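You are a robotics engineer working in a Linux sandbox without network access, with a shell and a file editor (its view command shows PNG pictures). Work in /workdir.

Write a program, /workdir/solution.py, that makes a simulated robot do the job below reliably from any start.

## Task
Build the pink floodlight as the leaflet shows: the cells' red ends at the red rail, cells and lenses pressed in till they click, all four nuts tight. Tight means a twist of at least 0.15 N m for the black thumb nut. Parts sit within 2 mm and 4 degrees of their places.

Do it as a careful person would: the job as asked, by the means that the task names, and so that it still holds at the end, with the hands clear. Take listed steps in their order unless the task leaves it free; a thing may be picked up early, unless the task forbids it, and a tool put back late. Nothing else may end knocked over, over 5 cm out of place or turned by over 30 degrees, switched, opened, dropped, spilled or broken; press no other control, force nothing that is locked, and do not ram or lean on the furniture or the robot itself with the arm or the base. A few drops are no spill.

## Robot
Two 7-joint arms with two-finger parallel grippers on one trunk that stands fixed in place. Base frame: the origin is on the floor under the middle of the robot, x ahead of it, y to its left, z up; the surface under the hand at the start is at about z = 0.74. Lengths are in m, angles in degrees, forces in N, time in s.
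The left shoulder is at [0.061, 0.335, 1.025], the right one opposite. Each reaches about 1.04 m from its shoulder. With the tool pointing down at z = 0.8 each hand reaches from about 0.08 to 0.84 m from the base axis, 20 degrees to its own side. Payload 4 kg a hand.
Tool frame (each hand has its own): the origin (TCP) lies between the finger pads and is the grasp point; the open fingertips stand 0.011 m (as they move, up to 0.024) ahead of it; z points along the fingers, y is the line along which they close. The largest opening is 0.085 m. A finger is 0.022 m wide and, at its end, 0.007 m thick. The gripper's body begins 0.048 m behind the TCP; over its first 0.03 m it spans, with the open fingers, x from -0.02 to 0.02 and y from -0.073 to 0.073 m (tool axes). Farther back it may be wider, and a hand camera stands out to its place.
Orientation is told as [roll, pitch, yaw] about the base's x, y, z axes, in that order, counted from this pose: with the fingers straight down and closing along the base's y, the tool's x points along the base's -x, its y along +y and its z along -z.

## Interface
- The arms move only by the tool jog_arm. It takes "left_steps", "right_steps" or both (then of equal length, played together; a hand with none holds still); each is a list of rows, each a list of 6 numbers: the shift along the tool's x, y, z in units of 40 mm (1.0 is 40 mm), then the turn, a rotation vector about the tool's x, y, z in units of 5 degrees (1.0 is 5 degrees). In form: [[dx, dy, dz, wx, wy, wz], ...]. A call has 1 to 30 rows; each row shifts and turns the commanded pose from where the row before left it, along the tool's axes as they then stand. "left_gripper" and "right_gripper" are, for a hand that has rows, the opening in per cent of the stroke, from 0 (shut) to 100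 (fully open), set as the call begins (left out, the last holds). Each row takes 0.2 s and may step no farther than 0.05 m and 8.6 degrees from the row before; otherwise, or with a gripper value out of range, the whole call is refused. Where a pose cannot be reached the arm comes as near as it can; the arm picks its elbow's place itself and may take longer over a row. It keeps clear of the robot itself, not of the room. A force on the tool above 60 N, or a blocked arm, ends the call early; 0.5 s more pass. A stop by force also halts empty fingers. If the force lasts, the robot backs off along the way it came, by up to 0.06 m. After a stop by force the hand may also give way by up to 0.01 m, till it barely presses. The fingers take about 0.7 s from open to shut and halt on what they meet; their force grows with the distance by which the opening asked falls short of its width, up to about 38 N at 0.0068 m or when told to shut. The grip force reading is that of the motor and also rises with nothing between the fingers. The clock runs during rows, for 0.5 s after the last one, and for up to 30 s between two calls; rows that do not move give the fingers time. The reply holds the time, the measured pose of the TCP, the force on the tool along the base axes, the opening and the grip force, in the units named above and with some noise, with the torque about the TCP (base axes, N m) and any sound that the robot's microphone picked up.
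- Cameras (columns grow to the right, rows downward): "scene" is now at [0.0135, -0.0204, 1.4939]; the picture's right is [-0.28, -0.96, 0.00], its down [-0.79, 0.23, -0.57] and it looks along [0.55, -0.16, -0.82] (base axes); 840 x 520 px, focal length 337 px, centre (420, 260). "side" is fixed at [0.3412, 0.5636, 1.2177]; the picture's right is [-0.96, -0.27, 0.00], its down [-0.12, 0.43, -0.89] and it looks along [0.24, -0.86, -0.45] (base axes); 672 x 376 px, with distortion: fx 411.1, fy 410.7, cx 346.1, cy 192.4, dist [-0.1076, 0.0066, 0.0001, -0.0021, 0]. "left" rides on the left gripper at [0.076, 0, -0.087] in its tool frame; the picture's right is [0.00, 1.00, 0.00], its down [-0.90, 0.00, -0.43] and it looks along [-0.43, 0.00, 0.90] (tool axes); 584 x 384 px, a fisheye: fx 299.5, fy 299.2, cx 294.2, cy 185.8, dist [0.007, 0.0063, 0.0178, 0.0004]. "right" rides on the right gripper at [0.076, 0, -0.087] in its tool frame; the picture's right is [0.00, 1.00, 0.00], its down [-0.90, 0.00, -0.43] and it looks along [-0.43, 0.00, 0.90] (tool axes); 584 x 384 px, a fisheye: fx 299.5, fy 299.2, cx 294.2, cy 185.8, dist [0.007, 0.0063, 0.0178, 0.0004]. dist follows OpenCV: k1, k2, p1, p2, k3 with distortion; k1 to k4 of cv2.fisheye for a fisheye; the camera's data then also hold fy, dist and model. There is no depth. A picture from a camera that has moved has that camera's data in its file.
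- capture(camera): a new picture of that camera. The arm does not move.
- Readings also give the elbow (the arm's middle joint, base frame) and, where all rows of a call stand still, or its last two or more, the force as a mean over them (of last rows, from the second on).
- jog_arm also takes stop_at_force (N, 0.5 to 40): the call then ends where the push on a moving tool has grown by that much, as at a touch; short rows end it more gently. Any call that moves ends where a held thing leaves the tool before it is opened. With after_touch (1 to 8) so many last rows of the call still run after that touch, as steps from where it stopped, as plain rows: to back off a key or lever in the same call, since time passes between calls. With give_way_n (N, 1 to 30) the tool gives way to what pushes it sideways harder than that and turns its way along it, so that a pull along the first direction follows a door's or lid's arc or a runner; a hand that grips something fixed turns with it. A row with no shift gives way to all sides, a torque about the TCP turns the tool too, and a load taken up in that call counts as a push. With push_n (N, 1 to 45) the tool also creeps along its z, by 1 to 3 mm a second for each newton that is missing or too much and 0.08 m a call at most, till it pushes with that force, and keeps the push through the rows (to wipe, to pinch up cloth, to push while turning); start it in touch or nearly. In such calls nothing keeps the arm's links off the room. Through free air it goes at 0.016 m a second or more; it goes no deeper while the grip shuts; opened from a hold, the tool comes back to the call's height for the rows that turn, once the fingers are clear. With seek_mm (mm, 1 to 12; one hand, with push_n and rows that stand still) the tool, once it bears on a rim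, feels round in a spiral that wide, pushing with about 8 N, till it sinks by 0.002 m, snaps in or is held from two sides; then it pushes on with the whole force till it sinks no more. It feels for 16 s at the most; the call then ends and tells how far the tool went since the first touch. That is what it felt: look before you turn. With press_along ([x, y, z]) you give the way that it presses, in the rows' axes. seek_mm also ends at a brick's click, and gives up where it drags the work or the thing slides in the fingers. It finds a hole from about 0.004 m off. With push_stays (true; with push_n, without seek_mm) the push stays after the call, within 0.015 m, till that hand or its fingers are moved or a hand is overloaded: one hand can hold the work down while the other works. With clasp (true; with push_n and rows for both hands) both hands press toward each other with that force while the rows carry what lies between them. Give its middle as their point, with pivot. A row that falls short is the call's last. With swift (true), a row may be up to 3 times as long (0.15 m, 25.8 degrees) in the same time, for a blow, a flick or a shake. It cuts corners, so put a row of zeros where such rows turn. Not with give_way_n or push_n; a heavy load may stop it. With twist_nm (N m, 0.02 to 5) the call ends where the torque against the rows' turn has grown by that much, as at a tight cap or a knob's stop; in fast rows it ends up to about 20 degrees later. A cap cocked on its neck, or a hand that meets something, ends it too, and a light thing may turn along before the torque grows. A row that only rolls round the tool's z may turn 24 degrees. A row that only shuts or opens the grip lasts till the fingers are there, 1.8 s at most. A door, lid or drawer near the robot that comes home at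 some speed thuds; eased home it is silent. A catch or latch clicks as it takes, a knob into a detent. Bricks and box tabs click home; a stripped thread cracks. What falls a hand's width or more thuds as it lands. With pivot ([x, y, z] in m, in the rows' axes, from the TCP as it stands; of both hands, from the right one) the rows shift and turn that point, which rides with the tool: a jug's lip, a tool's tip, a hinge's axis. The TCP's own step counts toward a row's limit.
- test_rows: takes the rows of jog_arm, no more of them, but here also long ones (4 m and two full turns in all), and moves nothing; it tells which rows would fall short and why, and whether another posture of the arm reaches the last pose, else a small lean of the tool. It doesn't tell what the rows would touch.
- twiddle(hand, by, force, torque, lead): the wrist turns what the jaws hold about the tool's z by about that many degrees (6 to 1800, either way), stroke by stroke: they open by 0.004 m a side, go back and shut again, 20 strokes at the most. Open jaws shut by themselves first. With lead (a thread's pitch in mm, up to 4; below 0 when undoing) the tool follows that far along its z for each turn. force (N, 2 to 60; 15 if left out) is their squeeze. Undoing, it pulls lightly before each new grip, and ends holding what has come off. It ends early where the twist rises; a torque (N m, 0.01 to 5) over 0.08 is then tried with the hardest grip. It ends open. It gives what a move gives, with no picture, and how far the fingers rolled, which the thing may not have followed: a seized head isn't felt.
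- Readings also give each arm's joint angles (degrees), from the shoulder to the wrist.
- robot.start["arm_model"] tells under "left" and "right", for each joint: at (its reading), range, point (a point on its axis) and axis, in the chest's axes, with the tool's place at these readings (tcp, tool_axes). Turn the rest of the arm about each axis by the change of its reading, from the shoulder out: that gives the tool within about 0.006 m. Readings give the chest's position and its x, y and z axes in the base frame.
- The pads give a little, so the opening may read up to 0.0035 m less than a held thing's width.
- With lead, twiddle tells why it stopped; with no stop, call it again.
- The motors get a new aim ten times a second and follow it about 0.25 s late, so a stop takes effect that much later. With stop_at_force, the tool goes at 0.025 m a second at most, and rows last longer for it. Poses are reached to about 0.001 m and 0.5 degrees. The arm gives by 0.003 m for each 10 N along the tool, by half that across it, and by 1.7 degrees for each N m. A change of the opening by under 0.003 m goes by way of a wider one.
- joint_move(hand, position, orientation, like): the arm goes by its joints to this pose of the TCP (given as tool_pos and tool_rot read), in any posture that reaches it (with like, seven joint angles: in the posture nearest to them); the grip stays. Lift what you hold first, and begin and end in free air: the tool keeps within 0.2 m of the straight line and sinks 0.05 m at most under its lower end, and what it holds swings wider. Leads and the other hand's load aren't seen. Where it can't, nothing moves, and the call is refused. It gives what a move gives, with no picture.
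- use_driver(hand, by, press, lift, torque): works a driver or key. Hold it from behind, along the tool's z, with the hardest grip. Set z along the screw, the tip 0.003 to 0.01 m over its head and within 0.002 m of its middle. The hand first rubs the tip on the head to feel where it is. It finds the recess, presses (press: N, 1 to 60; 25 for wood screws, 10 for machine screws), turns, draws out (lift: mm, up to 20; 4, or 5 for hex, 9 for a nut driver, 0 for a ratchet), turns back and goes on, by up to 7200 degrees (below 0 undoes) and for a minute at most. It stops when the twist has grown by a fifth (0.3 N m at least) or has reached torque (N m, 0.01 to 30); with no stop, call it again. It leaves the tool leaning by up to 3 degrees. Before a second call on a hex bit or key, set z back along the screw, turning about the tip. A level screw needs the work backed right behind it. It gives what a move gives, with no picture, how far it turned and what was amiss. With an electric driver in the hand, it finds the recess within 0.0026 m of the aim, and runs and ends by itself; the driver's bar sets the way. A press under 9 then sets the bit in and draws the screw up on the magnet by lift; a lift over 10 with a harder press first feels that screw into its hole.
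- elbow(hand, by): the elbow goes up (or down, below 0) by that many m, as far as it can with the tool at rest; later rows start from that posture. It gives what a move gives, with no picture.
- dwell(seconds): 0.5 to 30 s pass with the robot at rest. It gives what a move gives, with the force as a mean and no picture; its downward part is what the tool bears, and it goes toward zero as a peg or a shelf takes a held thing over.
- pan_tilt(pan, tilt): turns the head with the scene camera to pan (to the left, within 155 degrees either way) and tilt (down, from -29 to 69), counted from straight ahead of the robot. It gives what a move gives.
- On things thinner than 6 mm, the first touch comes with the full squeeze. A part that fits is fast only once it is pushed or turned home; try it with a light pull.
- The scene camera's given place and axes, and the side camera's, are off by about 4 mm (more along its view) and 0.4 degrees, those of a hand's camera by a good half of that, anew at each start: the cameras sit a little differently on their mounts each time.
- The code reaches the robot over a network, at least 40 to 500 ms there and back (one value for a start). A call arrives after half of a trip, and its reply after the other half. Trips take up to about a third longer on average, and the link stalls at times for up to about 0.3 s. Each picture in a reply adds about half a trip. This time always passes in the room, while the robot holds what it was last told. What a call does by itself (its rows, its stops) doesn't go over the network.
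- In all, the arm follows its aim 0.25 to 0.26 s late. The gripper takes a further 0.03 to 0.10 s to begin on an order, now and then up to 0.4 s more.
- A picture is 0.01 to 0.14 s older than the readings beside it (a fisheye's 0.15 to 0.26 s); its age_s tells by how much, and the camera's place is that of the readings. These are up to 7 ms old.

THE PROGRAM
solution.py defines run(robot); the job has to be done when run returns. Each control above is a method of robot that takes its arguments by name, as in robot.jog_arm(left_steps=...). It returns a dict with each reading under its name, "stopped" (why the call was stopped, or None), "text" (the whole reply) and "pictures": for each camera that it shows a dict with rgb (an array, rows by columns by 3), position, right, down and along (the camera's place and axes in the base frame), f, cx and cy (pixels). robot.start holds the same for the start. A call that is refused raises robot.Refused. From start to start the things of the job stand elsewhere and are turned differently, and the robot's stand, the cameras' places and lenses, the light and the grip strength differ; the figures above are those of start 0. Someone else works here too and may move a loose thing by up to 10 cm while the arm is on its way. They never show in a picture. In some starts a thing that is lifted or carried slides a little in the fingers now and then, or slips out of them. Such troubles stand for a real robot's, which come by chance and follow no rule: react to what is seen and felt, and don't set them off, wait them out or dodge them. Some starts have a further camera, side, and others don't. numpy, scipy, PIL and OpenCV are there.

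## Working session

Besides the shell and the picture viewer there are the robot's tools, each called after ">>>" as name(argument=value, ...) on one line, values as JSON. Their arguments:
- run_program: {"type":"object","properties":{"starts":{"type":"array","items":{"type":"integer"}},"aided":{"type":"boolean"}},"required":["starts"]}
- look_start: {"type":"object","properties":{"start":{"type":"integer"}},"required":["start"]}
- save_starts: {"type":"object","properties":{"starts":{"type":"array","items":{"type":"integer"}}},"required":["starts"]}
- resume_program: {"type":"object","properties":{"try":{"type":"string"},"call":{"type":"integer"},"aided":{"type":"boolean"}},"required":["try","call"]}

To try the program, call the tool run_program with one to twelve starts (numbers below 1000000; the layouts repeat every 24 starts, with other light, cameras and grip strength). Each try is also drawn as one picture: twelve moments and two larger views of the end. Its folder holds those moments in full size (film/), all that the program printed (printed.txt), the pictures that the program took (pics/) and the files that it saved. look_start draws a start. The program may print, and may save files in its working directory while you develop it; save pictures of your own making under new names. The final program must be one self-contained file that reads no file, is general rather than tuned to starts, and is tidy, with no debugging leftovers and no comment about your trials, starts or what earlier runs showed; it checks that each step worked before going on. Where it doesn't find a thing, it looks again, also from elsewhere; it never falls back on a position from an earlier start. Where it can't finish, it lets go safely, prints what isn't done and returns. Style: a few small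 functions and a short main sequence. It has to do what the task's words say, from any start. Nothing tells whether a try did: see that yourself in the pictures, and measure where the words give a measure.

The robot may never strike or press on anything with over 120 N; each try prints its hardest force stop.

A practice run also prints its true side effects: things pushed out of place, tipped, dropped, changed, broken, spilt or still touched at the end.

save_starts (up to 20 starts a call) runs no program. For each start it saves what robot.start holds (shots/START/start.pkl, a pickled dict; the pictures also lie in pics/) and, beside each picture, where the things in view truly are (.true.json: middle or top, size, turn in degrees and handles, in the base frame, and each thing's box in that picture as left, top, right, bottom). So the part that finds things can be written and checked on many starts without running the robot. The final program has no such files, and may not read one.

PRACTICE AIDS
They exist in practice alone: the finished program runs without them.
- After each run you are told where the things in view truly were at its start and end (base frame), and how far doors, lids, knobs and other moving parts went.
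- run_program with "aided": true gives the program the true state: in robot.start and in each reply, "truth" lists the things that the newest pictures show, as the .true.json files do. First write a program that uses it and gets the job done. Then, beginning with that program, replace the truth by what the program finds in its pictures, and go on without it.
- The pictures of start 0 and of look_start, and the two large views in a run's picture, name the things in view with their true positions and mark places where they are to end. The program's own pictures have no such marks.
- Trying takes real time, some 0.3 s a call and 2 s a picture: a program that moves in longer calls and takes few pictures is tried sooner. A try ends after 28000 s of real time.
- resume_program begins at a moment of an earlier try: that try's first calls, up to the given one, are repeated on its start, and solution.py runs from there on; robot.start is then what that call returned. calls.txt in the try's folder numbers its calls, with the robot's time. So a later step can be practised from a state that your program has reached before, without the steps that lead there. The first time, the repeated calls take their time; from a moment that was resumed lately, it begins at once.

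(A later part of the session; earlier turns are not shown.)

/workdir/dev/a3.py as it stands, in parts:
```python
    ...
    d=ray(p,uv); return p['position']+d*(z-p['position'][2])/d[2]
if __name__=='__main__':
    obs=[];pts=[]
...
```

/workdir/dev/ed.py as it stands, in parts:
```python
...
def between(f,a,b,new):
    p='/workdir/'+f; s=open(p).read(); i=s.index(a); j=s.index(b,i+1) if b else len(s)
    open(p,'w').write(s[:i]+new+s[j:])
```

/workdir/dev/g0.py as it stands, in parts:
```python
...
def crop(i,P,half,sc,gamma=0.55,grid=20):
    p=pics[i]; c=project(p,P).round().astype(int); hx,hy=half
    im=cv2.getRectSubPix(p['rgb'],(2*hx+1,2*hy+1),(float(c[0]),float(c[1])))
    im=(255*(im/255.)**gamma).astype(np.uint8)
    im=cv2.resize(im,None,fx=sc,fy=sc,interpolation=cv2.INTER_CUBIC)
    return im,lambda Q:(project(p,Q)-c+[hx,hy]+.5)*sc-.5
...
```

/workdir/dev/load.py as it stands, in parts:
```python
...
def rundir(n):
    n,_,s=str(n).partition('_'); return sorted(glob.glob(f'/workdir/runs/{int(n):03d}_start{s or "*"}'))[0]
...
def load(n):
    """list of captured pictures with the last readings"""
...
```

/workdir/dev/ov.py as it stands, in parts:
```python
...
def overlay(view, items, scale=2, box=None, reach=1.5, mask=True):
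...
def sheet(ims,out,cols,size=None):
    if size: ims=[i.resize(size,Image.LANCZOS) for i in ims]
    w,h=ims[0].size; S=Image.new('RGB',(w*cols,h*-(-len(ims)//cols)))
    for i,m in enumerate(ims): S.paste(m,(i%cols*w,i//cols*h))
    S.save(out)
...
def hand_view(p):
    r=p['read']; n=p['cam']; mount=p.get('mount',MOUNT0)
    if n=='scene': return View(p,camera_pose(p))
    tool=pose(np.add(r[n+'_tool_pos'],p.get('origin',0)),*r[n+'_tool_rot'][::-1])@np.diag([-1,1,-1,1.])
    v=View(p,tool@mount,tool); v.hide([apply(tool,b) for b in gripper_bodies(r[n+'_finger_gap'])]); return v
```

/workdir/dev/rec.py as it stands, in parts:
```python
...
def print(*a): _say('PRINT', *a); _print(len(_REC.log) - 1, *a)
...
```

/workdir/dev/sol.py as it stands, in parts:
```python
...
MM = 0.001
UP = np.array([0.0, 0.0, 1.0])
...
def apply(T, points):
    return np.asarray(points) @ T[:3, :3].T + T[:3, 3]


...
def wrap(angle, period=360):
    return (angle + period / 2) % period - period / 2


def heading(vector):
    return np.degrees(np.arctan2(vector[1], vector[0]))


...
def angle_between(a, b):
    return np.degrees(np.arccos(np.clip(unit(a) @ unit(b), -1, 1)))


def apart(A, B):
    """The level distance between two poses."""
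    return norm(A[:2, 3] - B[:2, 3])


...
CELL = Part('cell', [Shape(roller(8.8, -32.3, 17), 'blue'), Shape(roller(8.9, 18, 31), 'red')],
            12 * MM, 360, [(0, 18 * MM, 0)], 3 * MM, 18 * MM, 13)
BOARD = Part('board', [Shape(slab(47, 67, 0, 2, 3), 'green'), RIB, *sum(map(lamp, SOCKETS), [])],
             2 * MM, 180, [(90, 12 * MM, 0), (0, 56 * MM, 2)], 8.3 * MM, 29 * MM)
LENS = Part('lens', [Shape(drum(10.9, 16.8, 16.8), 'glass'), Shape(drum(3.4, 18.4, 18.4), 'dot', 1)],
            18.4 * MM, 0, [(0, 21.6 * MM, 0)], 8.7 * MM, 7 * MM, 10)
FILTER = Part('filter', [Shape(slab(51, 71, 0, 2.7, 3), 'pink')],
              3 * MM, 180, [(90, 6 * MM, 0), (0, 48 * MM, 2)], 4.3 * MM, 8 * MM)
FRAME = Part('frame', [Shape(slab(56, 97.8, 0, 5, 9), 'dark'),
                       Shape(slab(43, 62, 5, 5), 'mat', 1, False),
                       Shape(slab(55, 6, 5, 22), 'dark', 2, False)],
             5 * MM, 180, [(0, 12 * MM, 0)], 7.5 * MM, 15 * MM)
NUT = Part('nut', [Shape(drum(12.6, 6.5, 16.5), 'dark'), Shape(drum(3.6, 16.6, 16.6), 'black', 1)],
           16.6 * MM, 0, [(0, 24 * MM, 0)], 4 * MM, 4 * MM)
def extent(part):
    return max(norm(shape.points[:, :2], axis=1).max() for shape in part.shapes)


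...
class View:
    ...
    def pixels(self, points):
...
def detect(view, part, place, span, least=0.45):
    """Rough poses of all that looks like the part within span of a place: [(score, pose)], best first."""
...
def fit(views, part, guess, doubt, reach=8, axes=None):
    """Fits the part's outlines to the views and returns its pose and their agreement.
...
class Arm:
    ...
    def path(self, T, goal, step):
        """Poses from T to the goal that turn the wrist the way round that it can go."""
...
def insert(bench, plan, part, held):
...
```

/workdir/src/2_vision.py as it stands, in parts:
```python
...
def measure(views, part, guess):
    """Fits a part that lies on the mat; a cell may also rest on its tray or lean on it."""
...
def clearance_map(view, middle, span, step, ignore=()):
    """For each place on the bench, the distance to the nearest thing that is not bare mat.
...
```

```bash
cd /workdir && cat dev/x2.py dev/rec.py dev/load.py dev/ov.py dev/look.py dev/sum.sh dev/mk.sh
```

```text
def run(robot):
    bench = Bench(robot); bench.calibrate(); bench.find_case(); bench.middle = foot(bench.case) - (0.1, 0, 0)
    import os, re
    m = re.search(r'start(\d+)', os.getcwd()); seed = int(m.group(1)) if m else int(abs(sum(robot.start['left_tool_pos'])) * 1e4)
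    rng = np.random.default_rng(seed); U = rng.uniform; _print('seed', seed, 'variant', seed % 3)
    def drop(part, x=None, y=0, yaw=0):
        try:
            bench.survey()
            if x is None:
                fp = bench.free_places(0.035); G = pose(fp[rng.integers(min(30, len(fp)))])
            else: G = bench.case @ pose((x * MM, y * MM, 0.05), yaw)
            for k in range(2):
                plan, held = fetch(bench, part, alike(G, part.period)); arm = plan.arm
                carry(bench, arm, part, held, plan.goal)
                if apart(plan.goal, G) < MM: break
                set_down(arm, plan.goal @ inv(held))
            if x is None: arm.move(raised(plan.goal, 0.025) @ inv(held) @ pose((0, 0, 0.022)) @ pose(pitch=U(55, 65)) @ pose((0, 0, -0.022)))
            place = foot(arm.tool @ held); arm.load = 0; arm.grip(arm.gap + 0.012); jog({arm: STILL * 3}); arm.move(above(arm.aim, 0.93))
            _say('DROP', part.name, *place.round(4))
            for shift in ((0, 0, 0), (-0.03, 0.06, 0), (-0.03, -0.06, 0)): bench.peer(place + shift, 0.14 + 0.8 * extent(part), arm)
        except Failed as e: print(e); bench.use(None)
    def put(part):
        try: install(bench, part, (0, 0))
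        except Failed as e: print(e)
    v = seed % 3
    if v == 0:
        drop(CELL, U(-25, 10), U(10, 50), U(-40, 40)); drop(CELL, U(-25, 10), U(-50, -10), U(-40, 40)); drop(LENS); drop(NUT); drop(NUT)
        drop(BOARD, U(-40, 0), U(-40, 0), U(-20, 20)); drop(FILTER, U(10, 25), U(-160, -110), U(-15, 15))
    elif v == 1:
        put(BOARD); drop(LENS, U(-40, 20), U(10, 50)); drop(LENS, U(-40, 20), U(-50, -10)); drop(LENS)
        drop(FILTER, U(0, 20), U(-110, -10), U(-15, 15)); drop(FRAME, U(10, 30), U(110, 170), U(-10, 10))
    else:
        drop(CELL, U(-45, 10), U(-50, 50), U(-60, 60)); drop(BOARD, U(-100, -60), U(-100, -40), U(-40, 40))
        put(FILTER); drop(FRAME, U(0, 15), U(5, 70), U(-6, 6)); drop(NUT, U(-40, 30), U(-50, -20)); drop(NUT, U(-40, 30), U(30, 80))
    bench.use(None)


# ---- dev wrapper
import pickle as _pickle, time as _time, sys as _sys, traceback as _tb
_T = []
def _say(*a): _T.append('%3d ' % (len(_REC.log) - 1) + ' '.join(str(x) for x in a))
def _show(T): return '%.1f %.1f %.1f |' % tuple(T[:3, 3] * 1000) + ' %.1f %.1f %.1f' % tuple(Rotation.from_matrix(T[:3, :3]).as_euler('xyz', degrees=True))
_NAMES = {'case': 'floodlight case', 'board': 'lamp board', 'filter': 'pink filter', 'frame': 'front frame', 'cell': 'lithium cell', 'lens': 'lamp lens', 'nut': 'black thumb nut'}
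def _true(part, T):
    l = [t for t in getattr(_REC, 'truth_', []) if t['name'] == _NAMES[part.name]]
    if not l: return ''
    t = min(l, key=lambda t: norm(T[:3, 3] - t['centre']))
    return 'TRUE %d %d %d y%d t%d' % (*np.round(np.array(t['centre'][:2] + t['foot_top_z'][:1]) * 1000), wrap(t['yaw'] + 90), t['tilt'])
class Recorder:
    truth_ = []
    def __init__(s, robot):
        s._r = robot; s.start = robot.start; s.Refused = robot.Refused; s.log = []; s.t0 = _time.time(); s.states = {}; s.bench = None
        s._add('start', {}, robot.start)
    def _add(s, name, kw, r):
        d = dict(r); d['pictures'] = {c: {k: v for k, v in p.items() if k != 'rgb'} for c, p in r.get('pictures', {}).items()}
        d['real'] = _time.time() - s.t0
        s.log.append((name, dict(kw), d))
        if r.get('truth'): s.truth_ = r['truth']
        b = s.bench
        if b: s.states[len(s.log) - 1] = _pickle.dumps(dict(middle=b.middle, case=b.case, fitted=b.fitted, tight=b.tight, mounts=[a.mount for a in b.arms]))
        if name == 'jog_arm':
            extra = [l[:150] for l in r['text'].split('\n') if not l.startswith(('left_', 'right_', 'time', 'chest', 'head')) and 'joints allow' not in l and 'changed by' not in l and l.strip()]
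            if extra or r['stopped'] or 'twist_nm' in kw or 'stop_at_force' in kw:
                for n in ('left', 'right'):
                    if n + '_steps' in kw: _say('    jog', n[0], 't', r['time'], {k: v for k, v in kw.items() if 'steps' not in k and 'gripper' not in k}, r[n + '_tool_pos'], r[n + '_tool_rot'], 'F', r[n + '_ft_force'], 'M', r[n + '_moment'][2], 'g', r[n + '_finger_gap'], 'STOP' if r['stopped'] else '', *extra)
    def __getattr__(s, name):
        def call(**kw):
            r = getattr(s._r, name)(**kw); s._add(name, kw, r); return r
        return call
def _after(owner, name, note):
    f = owner[name] if isinstance(owner, dict) else getattr(owner, name)
    def g(*a, **k):
        r = f(*a, **k); who = _sys._getframe(1).f_code.co_name
        if who == 'measure': who = _sys._getframe(2).f_code.co_name
        try: note(r, who, *a, **k)
        except Exception as e: _say('HOOK', repr(e))
        return r
    owner.__setitem__(name, g) if isinstance(owner, dict) else setattr(owner, name, g)
_FITS = []
def _fit(r, who, views, part, guess, *a, **k):
    _FITS.append((len(_REC.log) - 1, who, tuple(part._replace(shapes=[tuple(s) for s in part.shapes])), guess, r))
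    if who in ('recognise', '<listcomp>'): return
    _say('  fit', who, part.name, _show(r[0]), 'q %.2f' % r[1], 'd', ((r[0] - guess)[:3, 3] * 1000).round(1), _true(part, r[0]))
_after(globals(), 'fit', _fit)
_after(globals(), 'take', lambda r, who, bench, plan, part, *a: _say('TAKE', part.name, plan.arm.name, 'cost %.1f' % plan.cost, 'gap', plan.arm.gap, 'real %d' % (_time.time() - _REC.t0)))
_after(globals(), 'lower', lambda r, who, arm, part, tool: _say('  lower', r, '%.1f' % ((arm.tool - tool)[2, 3] * 1000)))
_after(Arm, 'calibrate', lambda r, who, arm, *a: _say('CAL', arm.name, _show(inv(MOUNT) @ arm.mount)))
_after(Bench, '__init__', lambda r, who, b, *a: setattr(_REC, 'bench', b))
_print = print
def print(*a): _say('PRINT', *a); _print(len(_REC.log) - 1, *a)
def _restore(robot, run_dir, call):
    b = Bench(robot); st = _pickle.loads(_pickle.load(open(f'/workdir/{run_dir}/states.pkl', 'rb'))[call])
    for a, m in zip(b.arms, st.pop('mounts')): a.mount = m
    st.pop('origins', 0)
    b.__dict__.update(st); return b
_run = run
def run(robot):
    global _REC
    _REC = Recorder(robot)
    try: _run(_REC)
    except Exception: _say(_tb.format_exc()); print('CRASH', _tb.format_exc().strip().split('\n')[-1][:150])
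    finally:
        _pickle.dump(_REC.log, open('log.pkl', 'wb')); _pickle.dump(_REC.states, open('states.pkl', 'wb')); _pickle.dump(_FITS, open('fits.pkl', 'wb')); open('trace.txt', 'w').write('\n'.join(_T) + '\n')
        _print('real', round(_time.time() - _REC.t0), 'cpu', round(_time.process_time()))
import glob,json,pickle,os,numpy as np
from PIL import Image
np.set_printoptions(precision=2,suppress=True,linewidth=200)
def rundir(n):
    n,_,s=str(n).partition('_'); return sorted(glob.glob(f'/workdir/runs/{int(n):03d}_start{s or "*"}'))[0]
class Pic(dict):
    def __missing__(s,k):
        if k=='rgb': return np.array(Image.open(s['file']).convert('RGB'))
        raise KeyError(k)
def load(n):
    """list of captured pictures with the last readings"""
    d=rundir(n); log=pickle.load(open(d+'/log.pkl','rb'))
    st=pickle.load(open(d+'/states.pkl','rb')) if os.path.exists(d+'/states.pkl') else {}
    files=sorted([f for f in glob.glob(d+'/pics/*.png') if not os.path.basename(f).startswith('000_')],key=lambda f:int(os.path.basename(f).split('_')[0]))
    out=[];last=None
    for i,(name,kw,r) in enumerate(log):
        if 'left_tool_pos' in r: last=r
        if name!='start':
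            for c,p in r['pictures'].items():
                p=Pic(p); p['cam']=c; p['read']=last; p['call']=i; p['truth']=r.get('truth'); out.append(p)
                if st: p['state']=pickle.loads(st[i]); p['mount']=pickle.loads(st[max(st)])['mounts'][c=='right']; p['origin']=pickle.loads(st[max(st)]).get('origins',[0,0])[c=='right']
    files=files[-len(out):] if out else []
    assert len(files)==len(out),(len(files),len(out))
    for p,f in zip(out,files):
        assert p['cam'] in f,(p['cam'],f)
        p['file']=f
    return out,log
from sol import *
from PIL import Image
def overlay(view, items, scale=2, box=None, reach=1.5, mask=True):
    im=cv2.resize(np.uint8(view.rgb),None,fx=scale,fy=scale,interpolation=cv2.INTER_CUBIC)
    S=lambda p:tuple(np.int32(np.round((np.clip(p,-5000,5000)+.5)*scale-.5)).tolist())
    if mask:
        cs,_=cv2.findContours(cv2.resize(view.hidden,None,fx=scale,fy=scale,interpolation=cv2.INTER_NEAREST),cv2.RETR_LIST,cv2.CHAIN_APPROX_NONE)
        cv2.drawContours(im,cs,-1,(255,160,0),1)
    allp=[]
    for part,T in items:
        for sh in part.shapes:
            px=view.pixels(view.outline(apply(T,sh.points))[1]); allp.append(px)
            if sh.traced:
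                for p in px: cv2.circle(im,S(p),0,(0,255,255),-1)
        for e in find_edges(view,part,T,reach):
            for p,m in zip(e.pixels,misfit(e,T)): cv2.circle(im,S(p),1,(0,255,0) if abs(m)<1 else (255,0,0),-1)
    if box=='auto':
        p=np.vstack(allp); c=(p.min(0)+p.max(0))/2; h=max((p.max(0)-p.min(0)).max()*.65,30)
        box=(c[0]-h,c[1]-h,c[0]+h,c[1]+h)
    im=Image.fromarray(im)
    if box is not None: im=im.crop([int(b*scale) for b in box])
    return im
def sheet(ims,out,cols,size=None):
    if size: ims=[i.resize(size,Image.LANCZOS) for i in ims]
    w,h=ims[0].size; S=Image.new('RGB',(w*cols,h*-(-len(ims)//cols)))
    for i,m in enumerate(ims): S.paste(m,(i%cols*w,i//cols*h))
    S.save(out)
def show(T): return '%7.1f %7.1f %6.1f |'%tuple(T[:3,3]*1000)+' %.1f %.1f %.1f'%tuple(Rotation.from_matrix(T[:3,:3]).as_euler('xyz',degrees=True))
N={'floodlight case':assembly({k:[] for k in SEAT}),'lamp board':BOARD,'pink filter':FILTER,'front frame':FRAME,'lithium cell':CELL,'lamp lens':LENS,'black thumb nut':NUT}
MOUNT0=np.array([[0, -0.9026, -0.4305, 0.076], [1, 0, 0, 0], [0, -0.4305, 0.9026, -0.087], [0, 0, 0, 1]])
def hand_view(p):
    r=p['read']; n=p['cam']; mount=p.get('mount',MOUNT0)
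    if n=='scene': return View(p,camera_pose(p))
    tool=pose(np.add(r[n+'_tool_pos'],p.get('origin',0)),*r[n+'_tool_rot'][::-1])@np.diag([-1,1,-1,1.])
    v=View(p,tool@mount,tool); v.hide([apply(tool,b) for b in gripper_bodies(r[n+'_finger_gap'])]); return v
"""look.py size cols run:call[:partname|:raw] ..."""
from ov import *
from load import *
import sys
ims=[];size=int(sys.argv[1]);cache={};sq=False
for a in sys.argv[3:]:
    run,call,*o=a.split(':')
    if run not in cache: cache[run]=load(run)[0],pickle.load(open(rundir(run)+'/fits.pkl','rb'))
    pics,fits=cache[run]; p=[p for p in pics if p['call']>=int(call)][0]; v=hand_view(p)
    items={f[2][0]:(Part(*f[2])._replace(shapes=[Shape(*s) for s in f[2][1]]),f[4][0]) for f in fits if f[0]==p['call'] and (not o or f[2][0]==o[0])}
    sq|=bool(o and items)
    ims.append(overlay(v,list(items.values()),3 if o and items else 2,'auto' if o and items else None,mask=o!=['raw']))
sheet(ims,'v/a.png',int(sys.argv[2]),(size,size if sq else size*384//584))
#!/bin/bash
for d in /workdir/runs/$(printf %03d $1)_start*; do echo -n "${d##*start}: "; grep -E 'TAKE|lower|pop|slipped' $d/trace.txt | awk '/TAKE/{printf " %s",substr($3,1,2)} /lower/{printf "%s",($3=="True"?"+":"-"$4)} /pop/{printf "(pop)"} /slipped/{printf "(SLIP)"}'; echo; done
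#!/bin/bash
# mk.sh [extra dev files...]: builds solution.py
cd /workdir; cat src/*.py > dev/sol.py; cat src/*.py "$@" > solution.py
```

```bash
cd /workdir && for s in 0 1 2 6 7 8 9 10; do echo "== $s: $(grep -E 'DROP|PRINT' runs/024_start$s/trace.txt | awk '{ if ($2=="DROP") printf "%s:%s ", $1, $3; else printf "[%s] ", substr($0,1,60)}')"; done; python - <<'E'
import sys; sys.path.insert(0,'dev')
from load import *
pics,log=load('24_1')
t=[p for p in pics if p['truth']][-1]['truth']
for x in t[:16]: print({k:v for k,v in x.items() if k in ('name','centre','foot_top_z','yaw','tilt','size')})
print(t[0].keys())
E
```

```text
== 0: 50:cell 72:cell 96:lens 119:nut 142:nut 164:board 186:filter 
== 1: 72:lens 94:lens 118:lens 140:filter 162:frame 
== 2: 67:cell 89:board [132 PRINT the filter does not go into its place; trying agai] [198 PRINT the filter does not go into its place; trying agai] [244 PRINT the filter does not go into its place; trying agai] [290 PRINT the filter does not go into its place; trying agai] [336 PRINT the filter does not go into its place; trying agai] [345 PRINT a filter could not be fitted] 361:frame 383:nut 430:nut 
== 6: 50:cell 73:cell 96:lens 119:nut 160:nut [179 PRINT a part slipped out of the right hand] [193 PRINT a part slipped out of the right hand] 
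== 7: 74:lens 96:lens 120:lens 142:filter 164:frame 
== 8: 50:cell 72:board 116:frame 138:nut 160:nut 
== 9: 50:cell 72:cell 95:lens 118:nut 141:nut [160 PRINT a part slipped out of the right hand] 177:filter 
== 10: 72:lens [ 87 PRINT the lens is no longer where it was] 105:lens 127:filter 149:frame 
{'name': 'floodlight case', 'centre': [0.683, -0.052, 0.775], 'size': [0.188, 0.112, 0.07], 'yaw': -90.0, 'tilt': 0, 'foot_top_z': [0.74, 0.81]}
{'name': 'lamp board', 'centre': [0.683, -0.051, 0.776], 'size': [0.135, 0.095, 0.017], 'yaw': 90.0, 'tilt': 0, 'foot_top_z': [0.768, 0.785]}
{'name': 'pink filter', 'centre': [0.697, -0.116, 0.809], 'size': [0.143, 0.103, 0.012], 'yaw': -91.0, 'tilt': 13, 'foot_top_z': [0.782, 0.835]}
{'name': 'front frame', 'centre': [0.689, 0.126, 0.786], 'size': [0.196, 0.112, 0.022], 'yaw': -90.0, 'tilt': 22, 'foot_top_z': [0.74, 0.833]}
{'name': 'lithium cell', 'centre': [0.579, 0.334, 0.749], 'size': [0.018, 0.065, 0.018], 'yaw': -139.0, 'tilt': 0, 'foot_top_z': [0.74, 0.758]}
{'name': 'lithium cell', 'centre': [0.495, 0.228, 0.749], 'size': [0.018, 0.065, 0.018], 'yaw': 46.0, 'tilt': 0, 'foot_top_z': [0.74, 0.758]}
{'name': 'lithium cell', 'centre': [0.58, 0.147, 0.759], 'size': [0.018, 0.065, 0.018], 'yaw': -102.0, 'tilt': 0, 'foot_top_z': [0.75, 0.768]}
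{'name': 'lamp lens', 'centre': [0.453, 0.07, 0.749], 'size': [0.022, 0.022, 0.018], 'yaw': -96.0, 'tilt': 0, 'foot_top_z': [0.74, 0.758]}
{'name': 'lamp lens', 'centre': [0.717, -0.031, 0.783], 'size': [0.022, 0.022, 0.018], 'yaw': 159.0, 'tilt': 47, 'foot_top_z': [0.765, 0.8]}
{'name': 'lamp lens', 'centre': [0.48, -0.131, 0.749], 'size': [0.022, 0.022, 0.018], 'yaw': 78.0, 'tilt': 0, 'foot_top_z': [0.74, 0.758]}
{'name': 'lamp lens', 'centre': [0.509, 0.014, 0.751], 'size': [0.022, 0.022, 0.018], 'yaw': 134.0, 'tilt': 90, 'foot_top_z': [0.736, 0.766]}
{'name': 'lamp lens', 'centre': [0.513, -0.021, 0.749], 'size': [0.022, 0.022, 0.018], 'yaw': -85.0, 'tilt': 0, 'foot_top_z': [0.74, 0.758]}
{'name': 'lamp lens', 'centre': [0.678, -0.106, 0.782], 'size': [0.022, 0.022, 0.018], 'yaw': -58.0, 'tilt': 23, 'foot_top_z': [0.768, 0.796]}
{'name': 'black thumb nut', 'centre': [0.504, -0.087, 0.748], 'size': [0.025, 0.025, 0.017], 'yaw': -86.0, 'tilt': 0, 'foot_top_z': [0.74, 0.757]}
{'name': 'black thumb nut', 'centre': [0.458, -0.063, 0.748], 'size': [0.025, 0.025, 0.017], 'yaw': 45.0, 'tilt': 0, 'foot_top_z': [0.74, 0.757]}
{'name': 'black thumb nut', 'centre': [0.551, -0.1, 0.748], 'size': [0.025, 0.025, 0.017], 'yaw': -90.0, 'tilt': 0, 'foot_top_z': [0.74, 0.757]}
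dict_keys(['name', 'centre', 'size', 'yaw', 'tilt', 'foot_top_z'])
```

```bash
cd /workdir && cat > dev/drops.py <<'E'
from ov import *
from load import *
NAME={'case': 'floodlight case', 'board': 'lamp board', 'filter': 'pink filter', 'frame': 'front frame', 'cell': 'lithium cell', 'lens': 'lamp lens', 'nut': 'black thumb nut'}
P={p.name:p for p in (CELL,BOARD,LENS,FILTER,FRAME,NUT)}
def samples(runs=(0,1,2,6,7,8,9,10),run=24):
    for s in runs:
        pics,log=load(f'{run}_{s}')
        for l in open(rundir(f'{run}_{s}')+'/trace.txt'):
            w=l.split()
            if len(w)>1 and w[1]=='DROP':
                call=int(w[0]); part=P[w[2]]; place=np.array(list(map(float,w[3:6])))
                ps=[p for p in pics if p['call']>call][:3]
                tr=[t for p in ps for t in (p['truth'] or []) if t['name']==NAME[part.name]]
                t=min(tr,key=lambda t:norm(np.subtract(t['centre'],place)[:2])) if tr else None
                tc=[t for p in ps for t in (p['truth'] or []) if t['name']==NAME['case']]
                yield dict(id=f'{s}:{call}',part=part,place=place,pics=ps,true=t,case=tc[0] if tc else None,state=ps[0]['state'],all=pics)
if __name__=='__main__':
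    for d in samples():
        t=d['true']; c=d['state']['case']
        loc=apply(inv(c),t['centre'])/MM if t else None
        print(d['id'],d['part'].name,t and (np.round(loc),t['yaw'],t['tilt'],t['foot_top_z'], 'fell', round(norm(np.subtract(t['centre'],d['place'])[:2])*1000)),'case moved',d['case'] and round(norm(np.subtract(d['case']['centre'],c[:3,3])[:2])*1000,1))
E
python dev/drops.py
```

```text
0:50 cell (array([ 1.,  0., 18.]), -1.0, 169, [0.744, 0.772], 'fell', 21) case moved 0.5
0:72 cell (array([-13., -44.,  25.]), -143.0, 62, [0.741, 0.788], 'fell', 28) case moved 0.5
0:96 lens (array([-226.,  242.,    9.]), -175.0, 180, [0.74, 0.758], 'fell', 43) case moved 0.5
0:119 nut (array([-198.,  -44.,    8.]), -116.0, 0, [0.74, 0.757], 'fell', 137) case moved 0.5
0:142 nut (array([-198.,  -44.,    8.]), -116.0, 0, [0.74, 0.757], 'fell', 204) case moved 0.5
0:164 board (array([-39.,  -5.,  64.]), -109.0, 0, [0.796, 0.813], 'fell', 0) case moved 0.5
0:186 filter (array([   9., -163.,    6.]), -68.0, 0, [0.74, 0.752], 'fell', 17) case moved 0.5
1:72 lens (array([34., 20., 43.]), 159.0, 47, [0.765, 0.8], 'fell', 51) case moved 1.0
1:94 lens (array([ -5., -55.,  42.]), -58.0, 23, [0.768, 0.796], 'fell', 48) case moved 1.0
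1:118 lens (array([-173.,   66.,   11.]), 134.0, 90, [0.736, 0.766], 'fell', 22) case moved 1.0
1:140 filter (array([ 14., -65.,  69.]), -91.0, 13, [0.782, 0.835], 'fell', 5) case moved 1.0
1:162 frame (array([  7., 177.,  46.]), -90.0, 22, [0.74, 0.833], 'fell', 22) case moved 1.0
2:67 cell (array([22., 38., 37.]), -73.0, 93, [0.75, 0.804], 'fell', 78) case moved 0.7
2:89 board (array([-109.,  -73.,   26.]), -57.0, 1, [0.757, 0.776], 'fell', 15) case moved 0.7
2:361 frame (array([ 2.,  7., 81.]), -69.0, 0, [0.81, 0.832], 'fell', 1) case moved 0.3
2:383 nut (array([  9., -22.,  15.]), -116.0, 62, [0.737, 0.773], 'fell', 10) case moved 0.3
2:430 nut (array([-11.,  14.,  15.]), 143.0, 62, [0.737, 0.774], 'fell', 39) case moved 0.3
6:50 cell (array([ 2., 28., 23.]), -78.0, 85, [0.751, 0.775], 'fell', 8) case moved 0.6
6:73 cell (array([-8., -4., 24.]), -59.0, 19, [0.745, 0.783], 'fell', 7) case moved 0.6
6:96 lens (array([-168.,  187.,   11.]), 34.0, 90, [0.738, 0.764], 'fell', 28) case moved 0.6
6:119 nut (array([-238.,  -53.,    8.]), -159.0, 0, [0.74, 0.757], 'fell', 286) case moved 0.6
6:160 nut (array([-117.,   67.,   11.]), -170.0, 62, [0.733, 0.769], 'fell', 11) case moved 0.6
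7:74 lens (array([24., 41., 41.]), 28.0, 91, [0.765, 0.797], 'fell', 28) case moved 0.1
7:96 lens (array([-36., -18.,  42.]), 62.0, 151, [0.769, 0.796], 'fell', 48) case moved 0.1
7:120 lens (array([-167.,    8.,    9.]), 108.0, 180, [0.74, 0.758], 'fell', 48) case moved 0.1
7:142 filter (array([  5., -23.,  69.]), -79.0, 8, [0.79, 0.828], 'fell', 7) case moved 0.1
7:164 frame (array([ 23., 134.,  47.]), -94.0, 20, [0.739, 0.834], 'fell', 8) case moved 0.1
8:50 cell (array([11.,  8., 17.]), -1.0, 23, [0.745, 0.769], 'fell', 54) case moved 1.2
8:72 board (array([-120.,  -30.,    8.]), -79.0, 0, [0.74, 0.757], 'fell', 55) case moved 1.2
8:116 frame (array([ 9., 31., 74.]), -94.0, 8, [0.794, 0.834], 'fell', 2) case moved 0.8
8:138 nut (array([ 33., -44.,  73.]), -68.0, 172, [0.802, 0.824], 'fell', 40) case moved 0.8
8:160 nut (array([ 33., -44.,  73.]), -68.0, 172, [0.802, 0.824], 'fell', 101) case moved 0.8
9:50 cell (array([ 1., 14., 24.]), 116.0, 171, [0.75, 0.777], 'fell', 9) case moved 0.6
9:72 cell (array([-13., -32.,  23.]), -130.0, 136, [0.74, 0.785], 'fell', 18) case moved 0.7
9:95 lens (array([-165.,  151.,   11.]), 40.0, 90, [0.737, 0.765], 'fell', 31) case moved 0.7
9:118 nut (array([-229.,  221.,    9.]), -167.0, 180, [0.74, 0.757], 'fell', 45) case moved 0.7
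9:141 nut (array([-204.,  -88.,    8.]), -60.0, 0, [0.74, 0.757], 'fell', 192) case moved 0.7
9:177 filter (array([  37., -159.,   34.]), -93.0, 24, [0.74, 0.809], 'fell', 40) case moved 0.7
10:72 lens (array([-37.,  20.,  42.]), 73.0, 29, [0.768, 0.797], 'fell', 55) case moved 0.9
10:105 lens (array([-67., 142.,  11.]), -45.0, 90, [0.736, 0.766], 'fell', 20) case moved 0.9
10:127 filter (array([ 13., -25.,  68.]), 88.0, 7, [0.791, 0.825], 'fell', 1) case moved 0.9
10:149 frame (array([ 37., 187.,  39.]), -92.0, 17, [0.74, 0.819], 'fell', 27) case moved 0.9
```

```bash
cd /workdir && cat > dev/t32.py <<'E'
from drops import *
import sys
ids=sys.argv[3:]; S={d['id']:d for d in samples(sorted({int(i.split(':')[0]) for i in ids}))}
ims=[Image.fromarray(S[i.split('/')[0]]['pics'][int((i+'/0').split('/')[1])]['rgb']) for i in ids]
size=int(sys.argv[1]); sheet(ims,'v/a.png',int(sys.argv[2]),(size,size*384//584))
E
python dev/t32.py 480 3 0:164 1:140 1:162 2:89 7:142 7:164 8:116 9:177 10:127
```

```text
(no output)
```

View /workdir/v/a.png

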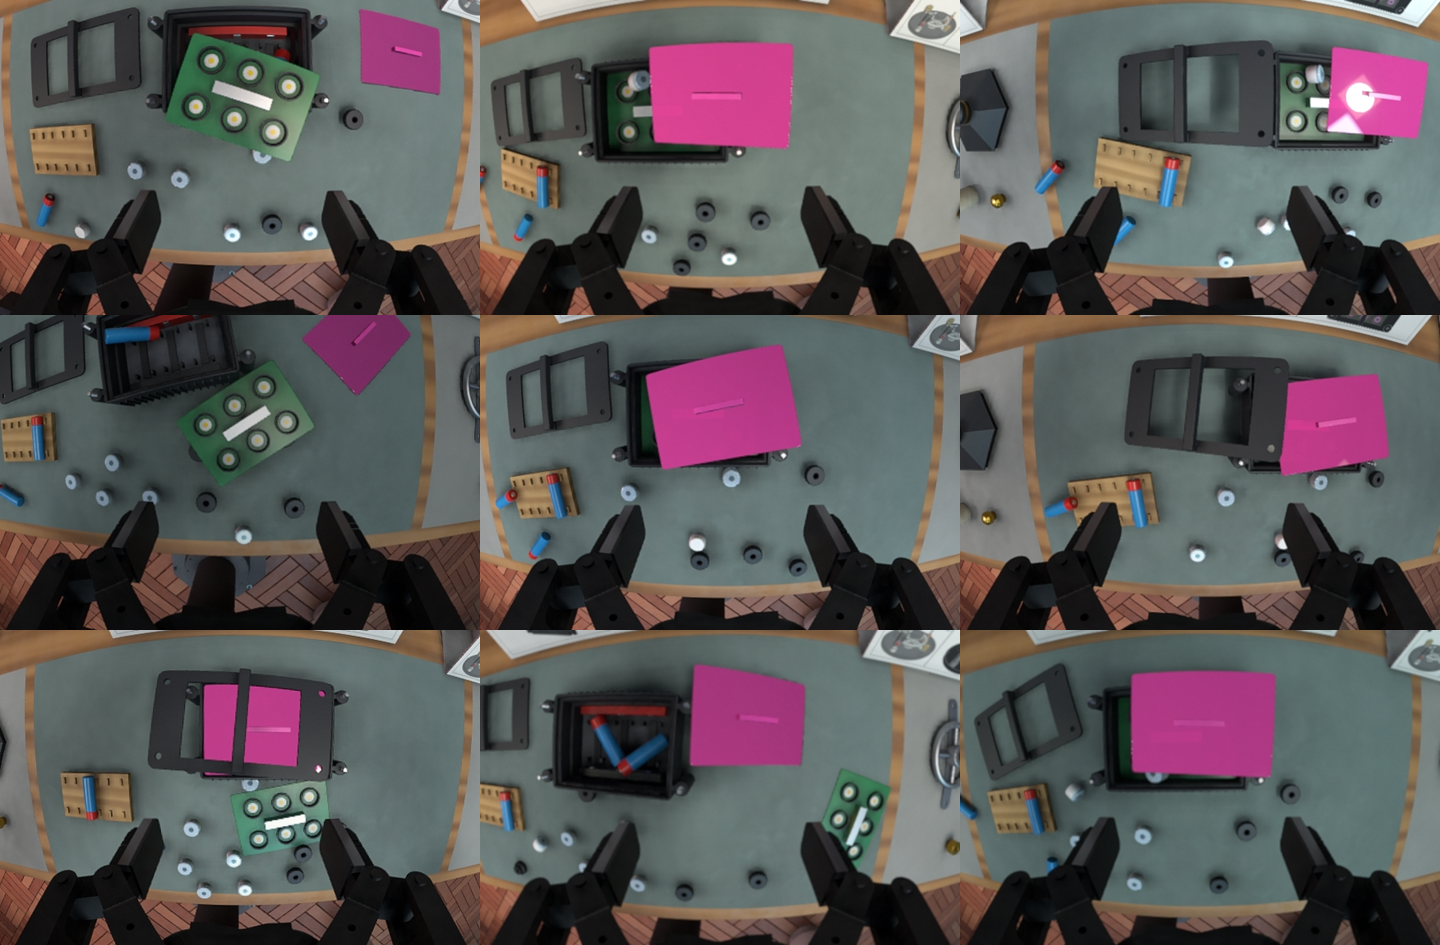

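```bash
cd /workdir && cat > dev/t33.py <<'E'
from drops import *
import sys,time
MID={'cell':9,'board':8.5,'filter':6,'frame':11,'lens':9.2,'nut':8.5}
def strays(views, part, place, heights):
    found=[]
    for view, height in product(views[:1], heights):
        for s, T in detect(view, part, place + height * MM * UP, 0.09, 0.3)[:3]:
            for reach in (24, 12, 6):
                T, q = fit(views, part, T, (10, 10, 15, 0 if part is CELL else 10, 10, 10), reach)
            found.append((q, T, height, s))
    return sorted(found, key=lambda r: -r[0])
ims=[]
for d in samples():
    part=d['part']
    if part.name not in sys.argv[1:]: continue
    views=[hand_view(p) for p in d['pics']]; t0=time.time()
    f=strays(views,part,d['place'],(0,20,40,60) if part is not CELL else (0,15,30))
    t=d['true']
    print(d['id'],part.name,'true tilt',t['tilt'],'yaw',wrap(t['yaw']+90),'%.1fs'%(time.time()-t0))
    for q,T,h,s in f[:4]:
        print('    q %.2f h %d s %.2f'%(q,h,s),'err',((apply(T,MID[part.name]*MM*UP)-t['centre'])/MM).round(0),'tilt %.0f yaw %.0f'%(angle_between(T[:3,2],UP),heading(T[:3,0])))
    if f: ims.append(overlay(views[1],[(part,f[0][1])],2,'auto'))
sheet(ims,'v/a.png',6,(240,240))
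E
python dev/t33.py board filter frame
```

```text
0:164 board true tilt 0 yaw -19.0 2.1s
    q 0.98 h 40 s 0.36 err [-0.  0.  1.] tilt 0 yaw 161
    q 0.98 h 60 s 0.41 err [-0.  0.  1.] tilt 0 yaw 161
0:186 filter true tilt 0 yaw 22.0 1.3s
    q 1.00 h 0 s 0.84 err [-0.  1.  0.] tilt 0 yaw 22
    q 1.00 h 20 s 0.73 err [-0.  1.  0.] tilt 0 yaw 22
    q 1.00 h 40 s 0.61 err [-0.  1.  0.] tilt 0 yaw 22
    q 1.00 h 60 s 0.51 err [-0.  1.  0.] tilt 0 yaw 22
1:140 filter true tilt 13 yaw -1.0 1.6s
    q 1.00 h 0 s 0.56 err [-0. -0. -0.] tilt 13 yaw 0
    q 1.00 h 20 s 0.64 err [-0. -0. -0.] tilt 13 yaw 0
    q 1.00 h 40 s 0.71 err [-0. -0. -1.] tilt 13 yaw 0
    q 1.00 h 60 s 0.82 err [-0. -0. -0.] tilt 13 yaw 0
1:162 frame true tilt 22 yaw 0.0 1.4s
    q 0.76 h 40 s 0.44 err [-0. -1.  1.] tilt 21 yaw -0
    q 0.76 h 20 s 0.45 err [-0. -1.  1.] tilt 21 yaw -0
    q 0.75 h 0 s 0.34 err [-0. -1.  1.] tilt 21 yaw -0
    q 0.61 h 60 s 0.31 err [-1. -5.  7.] tilt 20 yaw -0
2:89 board true tilt 1 yaw 33.0 2.6s
    q 1.00 h 0 s 0.38 err [0. 1. 1.] tilt 1 yaw 33
    q 1.00 h 20 s 0.43 err [0. 1. 1.] tilt 1 yaw 33
    q 1.00 h 40 s 0.36 err [0. 1. 1.] tilt 1 yaw 33
2:361 frame true tilt 0 yaw 21.0 1.2s
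    q 0.44 h 0 s 0.30 err [ -2.   4. -39.] tilt 24 yaw 21
    q 0.37 h 20 s 0.35 err [  6.   2. -28.] tilt 19 yaw 25
    q 0.37 h 40 s 0.33 err [  6.   2. -28.] tilt 19 yaw 25
7:142 filter true tilt 8 yaw 11.0 1.4s
    q 1.00 h 20 s 0.61 err [ 0. -0.  0.] tilt 8 yaw 10
    q 1.00 h 40 s 0.65 err [ 0. -0.  0.] tilt 8 yaw 10
    q 1.00 h 60 s 0.79 err [ 0. -0.  0.] tilt 8 yaw 10
    q 0.45 h 60 s 0.32 err [  6. -32.   4.] tilt 8 yaw 10
7:164 frame true tilt 20 yaw -4.0 1.2s
    q 0.91 h 0 s 0.40 err [-0.  0.  1.] tilt 20 yaw -6
    q 0.91 h 20 s 0.33 err [-0.  0.  1.] tilt 20 yaw -6
8:72 board true tilt 0 yaw 11.0 1.9s
    q 0.98 h 0 s 0.58 err [0. 0. 1.] tilt 0 yaw 11
    q 0.98 h 20 s 0.46 err [0. 0. 1.] tilt 0 yaw 11
8:116 frame true tilt 8 yaw -4.0 1.1s
    q 0.82 h 60 s 0.38 err [-0. -0.  0.] tilt 8 yaw 176
9:177 filter true tilt 24 yaw -3.0 1.0s
    q 1.00 h 20 s 0.72 err [0. 0. 1.] tilt 24 yaw -3
    q 1.00 h 0 s 0.76 err [0. 0. 1.] tilt 24 yaw -3
    q 1.00 h 40 s 0.67 err [0. 0. 1.] tilt 24 yaw -3
    q 1.00 h 60 s 0.60 err [0. 0. 1.] tilt 24 yaw -3
10:127 filter true tilt 7 yaw 178.0 1.5s
    q 1.00 h 0 s 0.64 err [ 0. -0. -1.] tilt 7 yaw -1
    q 1.00 h 20 s 0.64 err [ 0. -0. -1.] tilt 7 yaw -1
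    q 1.00 h 40 s 0.71 err [ 0. -0. -1.] tilt 7 yaw -1
    q 1.00 h 60 s 0.80 err [ 0. -0. -1.] tilt 7 yaw -1
10:149 frame true tilt 17 yaw -2.0 1.2s
    q 0.85 h 0 s 0.43 err [0. 0. 0.] tilt 17 yaw -2
    q 0.60 h 40 s 0.47 err [ 1. -8.  8.] tilt 18 yaw -4
    q 0.57 h 60 s 0.37 err [ 1. -8.  7.] tilt 17 yaw 176
    q 0.55 h 20 s 0.44 err [  1. -10.   9.] tilt 17 yaw -4
```

```bash
cd /workdir && python dev/t33.py cell && python dev/t32.py 480 3 0:50 0:72 2:67 6:50 6:73 8:50
```

```text
0:50 cell true tilt 169 yaw 89.0 1.3s
    q 0.91 h 0 s 0.80 err [-1. -1.  2.] tilt 11 yaw -90
    q 0.91 h 30 s 0.77 err [-1. -1.  2.] tilt 12 yaw -90
    q 0.91 h 15 s 0.80 err [-1. -1.  2.] tilt 11 yaw -90
    q 0.52 h 15 s 0.56 err [-1. 13.  3.] tilt 11 yaw 90
0:72 cell true tilt 62 yaw -53.0 1.4s
    q 0.98 h 30 s 0.76 err [ 0.  0. -0.] tilt 23 yaw -20
    q 0.97 h 15 s 0.78 err [ 0.  0. -0.] tilt 23 yaw -20
    q 0.96 h 0 s 0.77 err [ 0.  0. -0.] tilt 23 yaw -20
    q 0.95 h 15 s 0.75 err [13. 44. -6.] tilt 8 yaw -90
2:67 cell true tilt 93 yaw 17.0 1.3s
    q 0.91 h 0 s 0.74 err [-0. -0.  2.] tilt 38 yaw -78
    q 0.91 h 15 s 0.73 err [-0. -0.  2.] tilt 38 yaw -78
    q 0.90 h 30 s 0.71 err [-0. -0.  2.] tilt 38 yaw -78
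    q 0.51 h 15 s 0.51 err [-3.  9. 12.] tilt 43 yaw 104
6:50 cell true tilt 85 yaw 12.0 1.4s
    q 0.98 h 30 s 0.70 err [-1. -0.  0.] tilt 4 yaw -22
    q 0.97 h 15 s 0.70 err [-1. -0.  0.] tilt 4 yaw -22
    q 0.96 h 0 s 0.69 err [-1. -0.  0.] tilt 4 yaw -22
    q 0.24 h 30 s 0.51 err [ 13. -23.  -1.] tilt 11 yaw -31
6:73 cell true tilt 19 yaw 31.0 1.5s
    q 0.99 h 30 s 0.68 err [ 8. 42.  1.] tilt 11 yaw -1
    q 0.98 h 0 s 0.68 err [ 8. 42.  1.] tilt 11 yaw -1
    q 0.98 h 15 s 0.70 err [ 8. 42.  1.] tilt 11 yaw -1
    q 0.96 h 15 s 0.83 err [0. 1. 1.] tilt 19 yaw 33
8:50 cell true tilt 23 yaw 89.0 1.3s
    q 0.90 h 0 s 0.79 err [0. 0. 1.] tilt 2 yaw 89
    q 0.90 h 15 s 0.81 err [0. 0. 1.] tilt 2 yaw 89
    q 0.90 h 30 s 0.80 err [0. 0. 1.] tilt 2 yaw 89
    q 0.46 h 0 s 0.60 err [ -0. -13.   1.] tilt 4 yaw -92
9:50 cell true tilt 171 yaw -154.0 1.4s
    q 0.95 h 0 s 0.74 err [0. 0. 2.] tilt 8 yaw 26
    q 0.94 h 15 s 0.76 err [0. 0. 1.] tilt 8 yaw 26
    q 0.94 h 30 s 0.77 err [0. 0. 1.] tilt 8 yaw 26
    q 0.51 h 0 s 0.55 err [-12.  -6.  -0.] tilt 7 yaw -154
9:72 cell true tilt 136 yaw -40.0 1.3s
    q 0.93 h 0 s 0.77 err [-0.  0.  1.] tilt 18 yaw 124
    q 0.93 h 15 s 0.76 err [-0.  0.  1.] tilt 18 yaw 124
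    q 0.93 h 30 s 0.73 err [-0.  0.  1.] tilt 18 yaw 124
    q 0.88 h 15 s 0.71 err [19. 44.  2.] tilt 7 yaw 26
```

View /workdir/v/a.png

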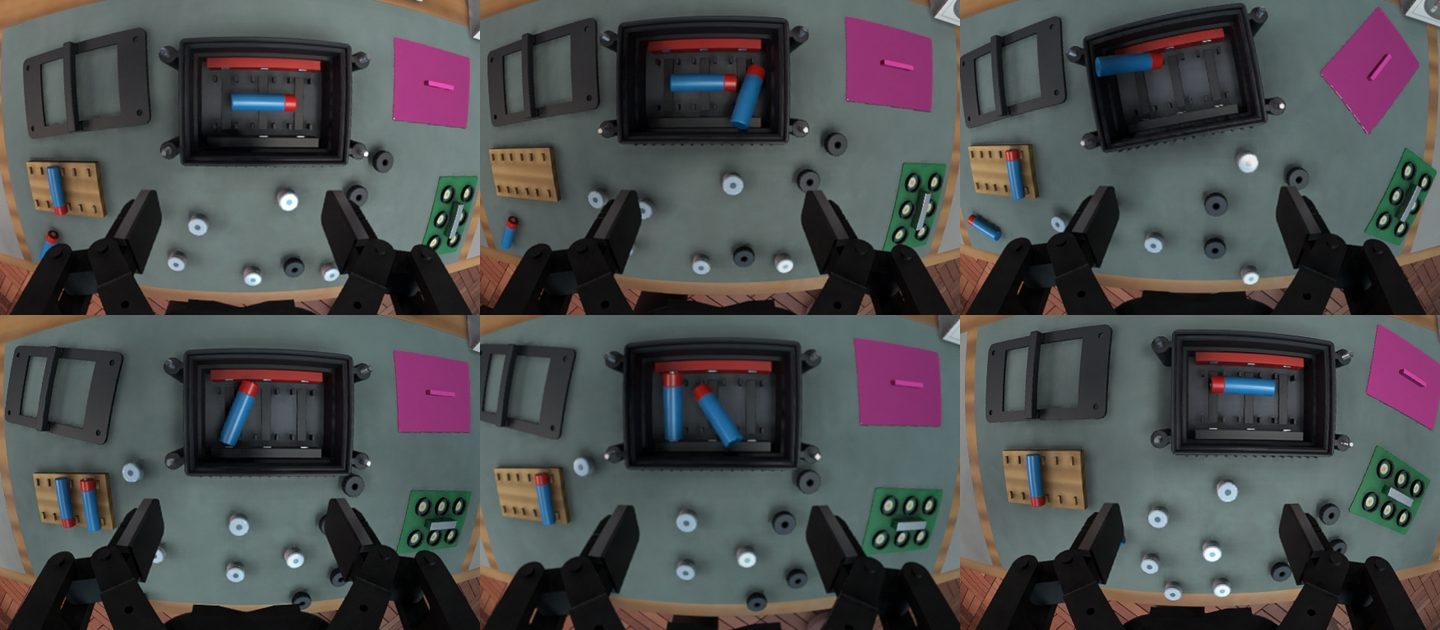

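```bash
cd /workdir && cat > dev/t34.py <<'E'
from drops import *
import sys
ims=[]
for d in samples():
    if d['part'].name not in sys.argv[1:]: continue
    t=d['true']; c=np.array(t['centre'])
    if norm((c-d['place'])[:2])>0.09: continue
    print(d['id'],t['tilt'],end='; ')
    for p in d['pics'][:2]:
        v=hand_view(p); u=v.pixels(c); h=36
        ims.append(Image.fromarray(p['rgb']).crop([int(x) for x in (u[0]-h,u[1]-h,u[0]+h,u[1]+h)]))
sheet(ims,'v/a.png',8,(170,170))
E
python dev/t34.py lens nut
```

```text
0:96 180; 1:72 47; 1:94 23; 1:118 90; 2:383 62; 2:430 62; 6:96 90; 6:160 62; 7:74 91; 7:96 151; 7:120 180; 8:138 172; 9:95 90; 9:118 180; 10:72 29; 10:105 90; 
```

View /workdir/v/a.png

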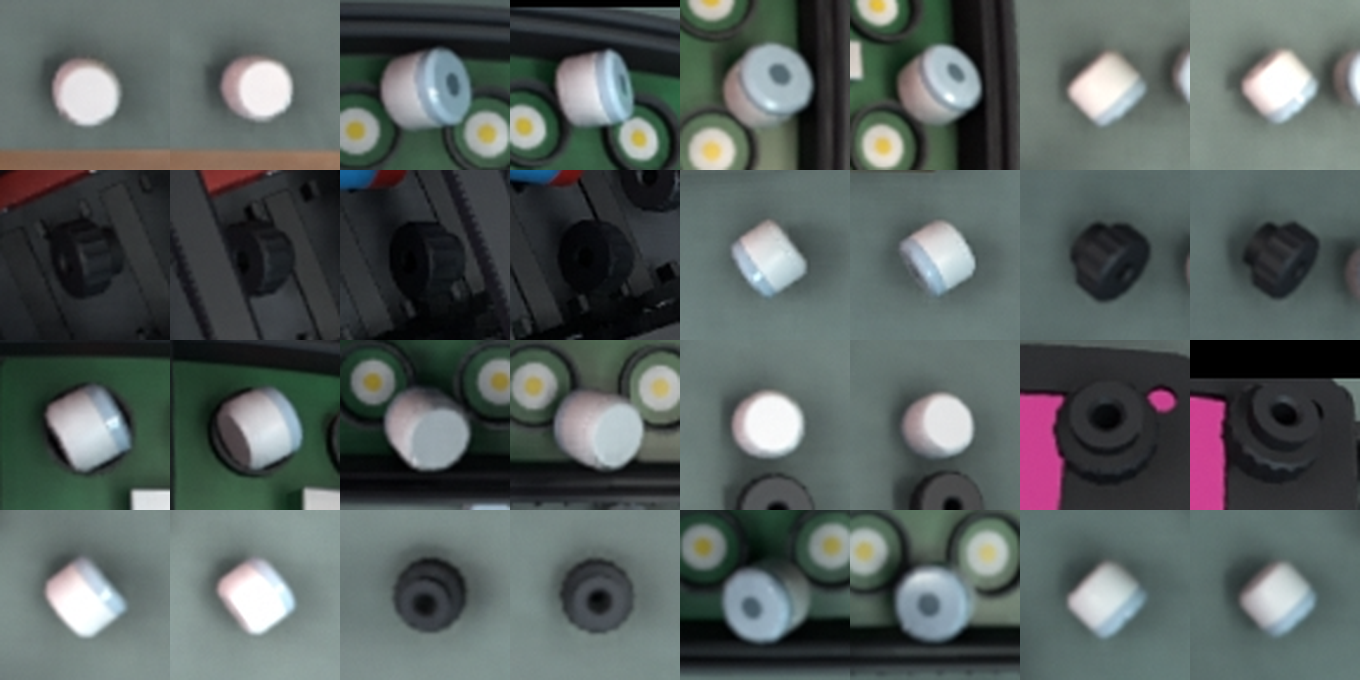

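```bash
cd /workdir/dev && cat ed.py && cp -r ../src /tmp/src_before_rescue && python - <<'E'
from ed import *
# vision
between('2_vision.py','def recognise(','def clearance_map(','''def distinct(fits):
    """The poses of the good ones among the fits, each thing once, best first."""
    found = []
    for T, quality in sorted(fits, key=lambda result: -result[1]):
        if quality > 0.6 and all(apart(T, other) > 0.017 for other in found):
            found.append(T)
    return found


def recognise(view, part, place, span):
    """The fitted poses of all parts of this kind that lie on the mat within span of a place."""
    return distinct(measure([view], part, rough) for _, rough in detect(view, part, place, span, 0.35))


def recognise_fallen(views, part, place, span):
    """As recognise, but from several views, for parts that may lie tilted or on top of things."""
    fits = []
    for height in (0, 0.02, 0.04, 0.06):
        for _, T in detect(views[0], part, place + height * UP, span, 0.3):
            for reach in (min(24, extent(part) / MM), 12, 6):
                T, quality = fit(views, part, T, (10, 10, 15, 10 * (part is not CELL), 10, 10), reach)
            fits.append((T, quality))
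    return distinct(fits)


''')
E
cd .. && dev/mk.sh dev/rec.py && cat > dev/t35.py <<'E'
from drops import *
import sys,time
MID={'cell':9,'board':8.5,'filter':6,'frame':11,'lens':9.2,'nut':8.5}
for d in samples():
    part=d['part']
    if part.name not in sys.argv[1:]: continue
    views=[hand_view(p) for p in d['pics']]; t0=time.time()
    f=recognise_fallen(views,part,d['place'],0.09)
    t=d['true']; tr=[t for p in d['pics'] for t in (p['truth'] or []) if t['name']==NAME[part.name]]
    out=[]
    for T in f:
        c=apply(T,MID[part.name]*MM*UP); n=min(tr,key=lambda t:norm(c-t['centre']))
        out.append('%s%.0fmm t%.0f/%d q%.2f'%('*'*(n['centre']==t['centre']),norm(c-n['centre'])/MM,angle_between(T[:3,2],UP),n['tilt'],fit(views,part,T,(.1,)*6,2)[1]))
    print(d['id'],part.name,t['tilt'],'%.0fs'%(time.time()-t0),' | '.join(out))
E
python dev/t35.py lens nut cell frame board filter
```

```text
def sub(f,*pairs):
    p='/workdir/'+f; s=open(p).read()
    for a,b in zip(pairs[::2],pairs[1::2]):
        assert a in s,a
        s=s.replace(a,b)
    open(p,'w').write(s)
def between(f,a,b,new):
    p='/workdir/'+f; s=open(p).read(); i=s.index(a); j=s.index(b,i+1) if b else len(s)
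    open(p,'w').write(s[:i]+new+s[j:])Traceback (most recent call last):
  File "<stdin>", line 3, in <module>
  File "/workdir/dev/ed.py", line 8, in between
    p='/workdir/'+f; s=open(p).read(); i=s.index(a); j=s.index(b,i+1) if b else len(s)
                       ~~~~^^^
FileNotFoundError: [Errno 2] No such file or directory: '/workdir/2_vision.py'
Traceback (most recent call last):
  File "/workdir/dev/t35.py", line 8, in <module>
    f=recognise_fallen(views,part,d['place'],0.09)
      ^^^^^^^^^^^^^^^^
NameError: name 'recognise_fallen' is not defined
```

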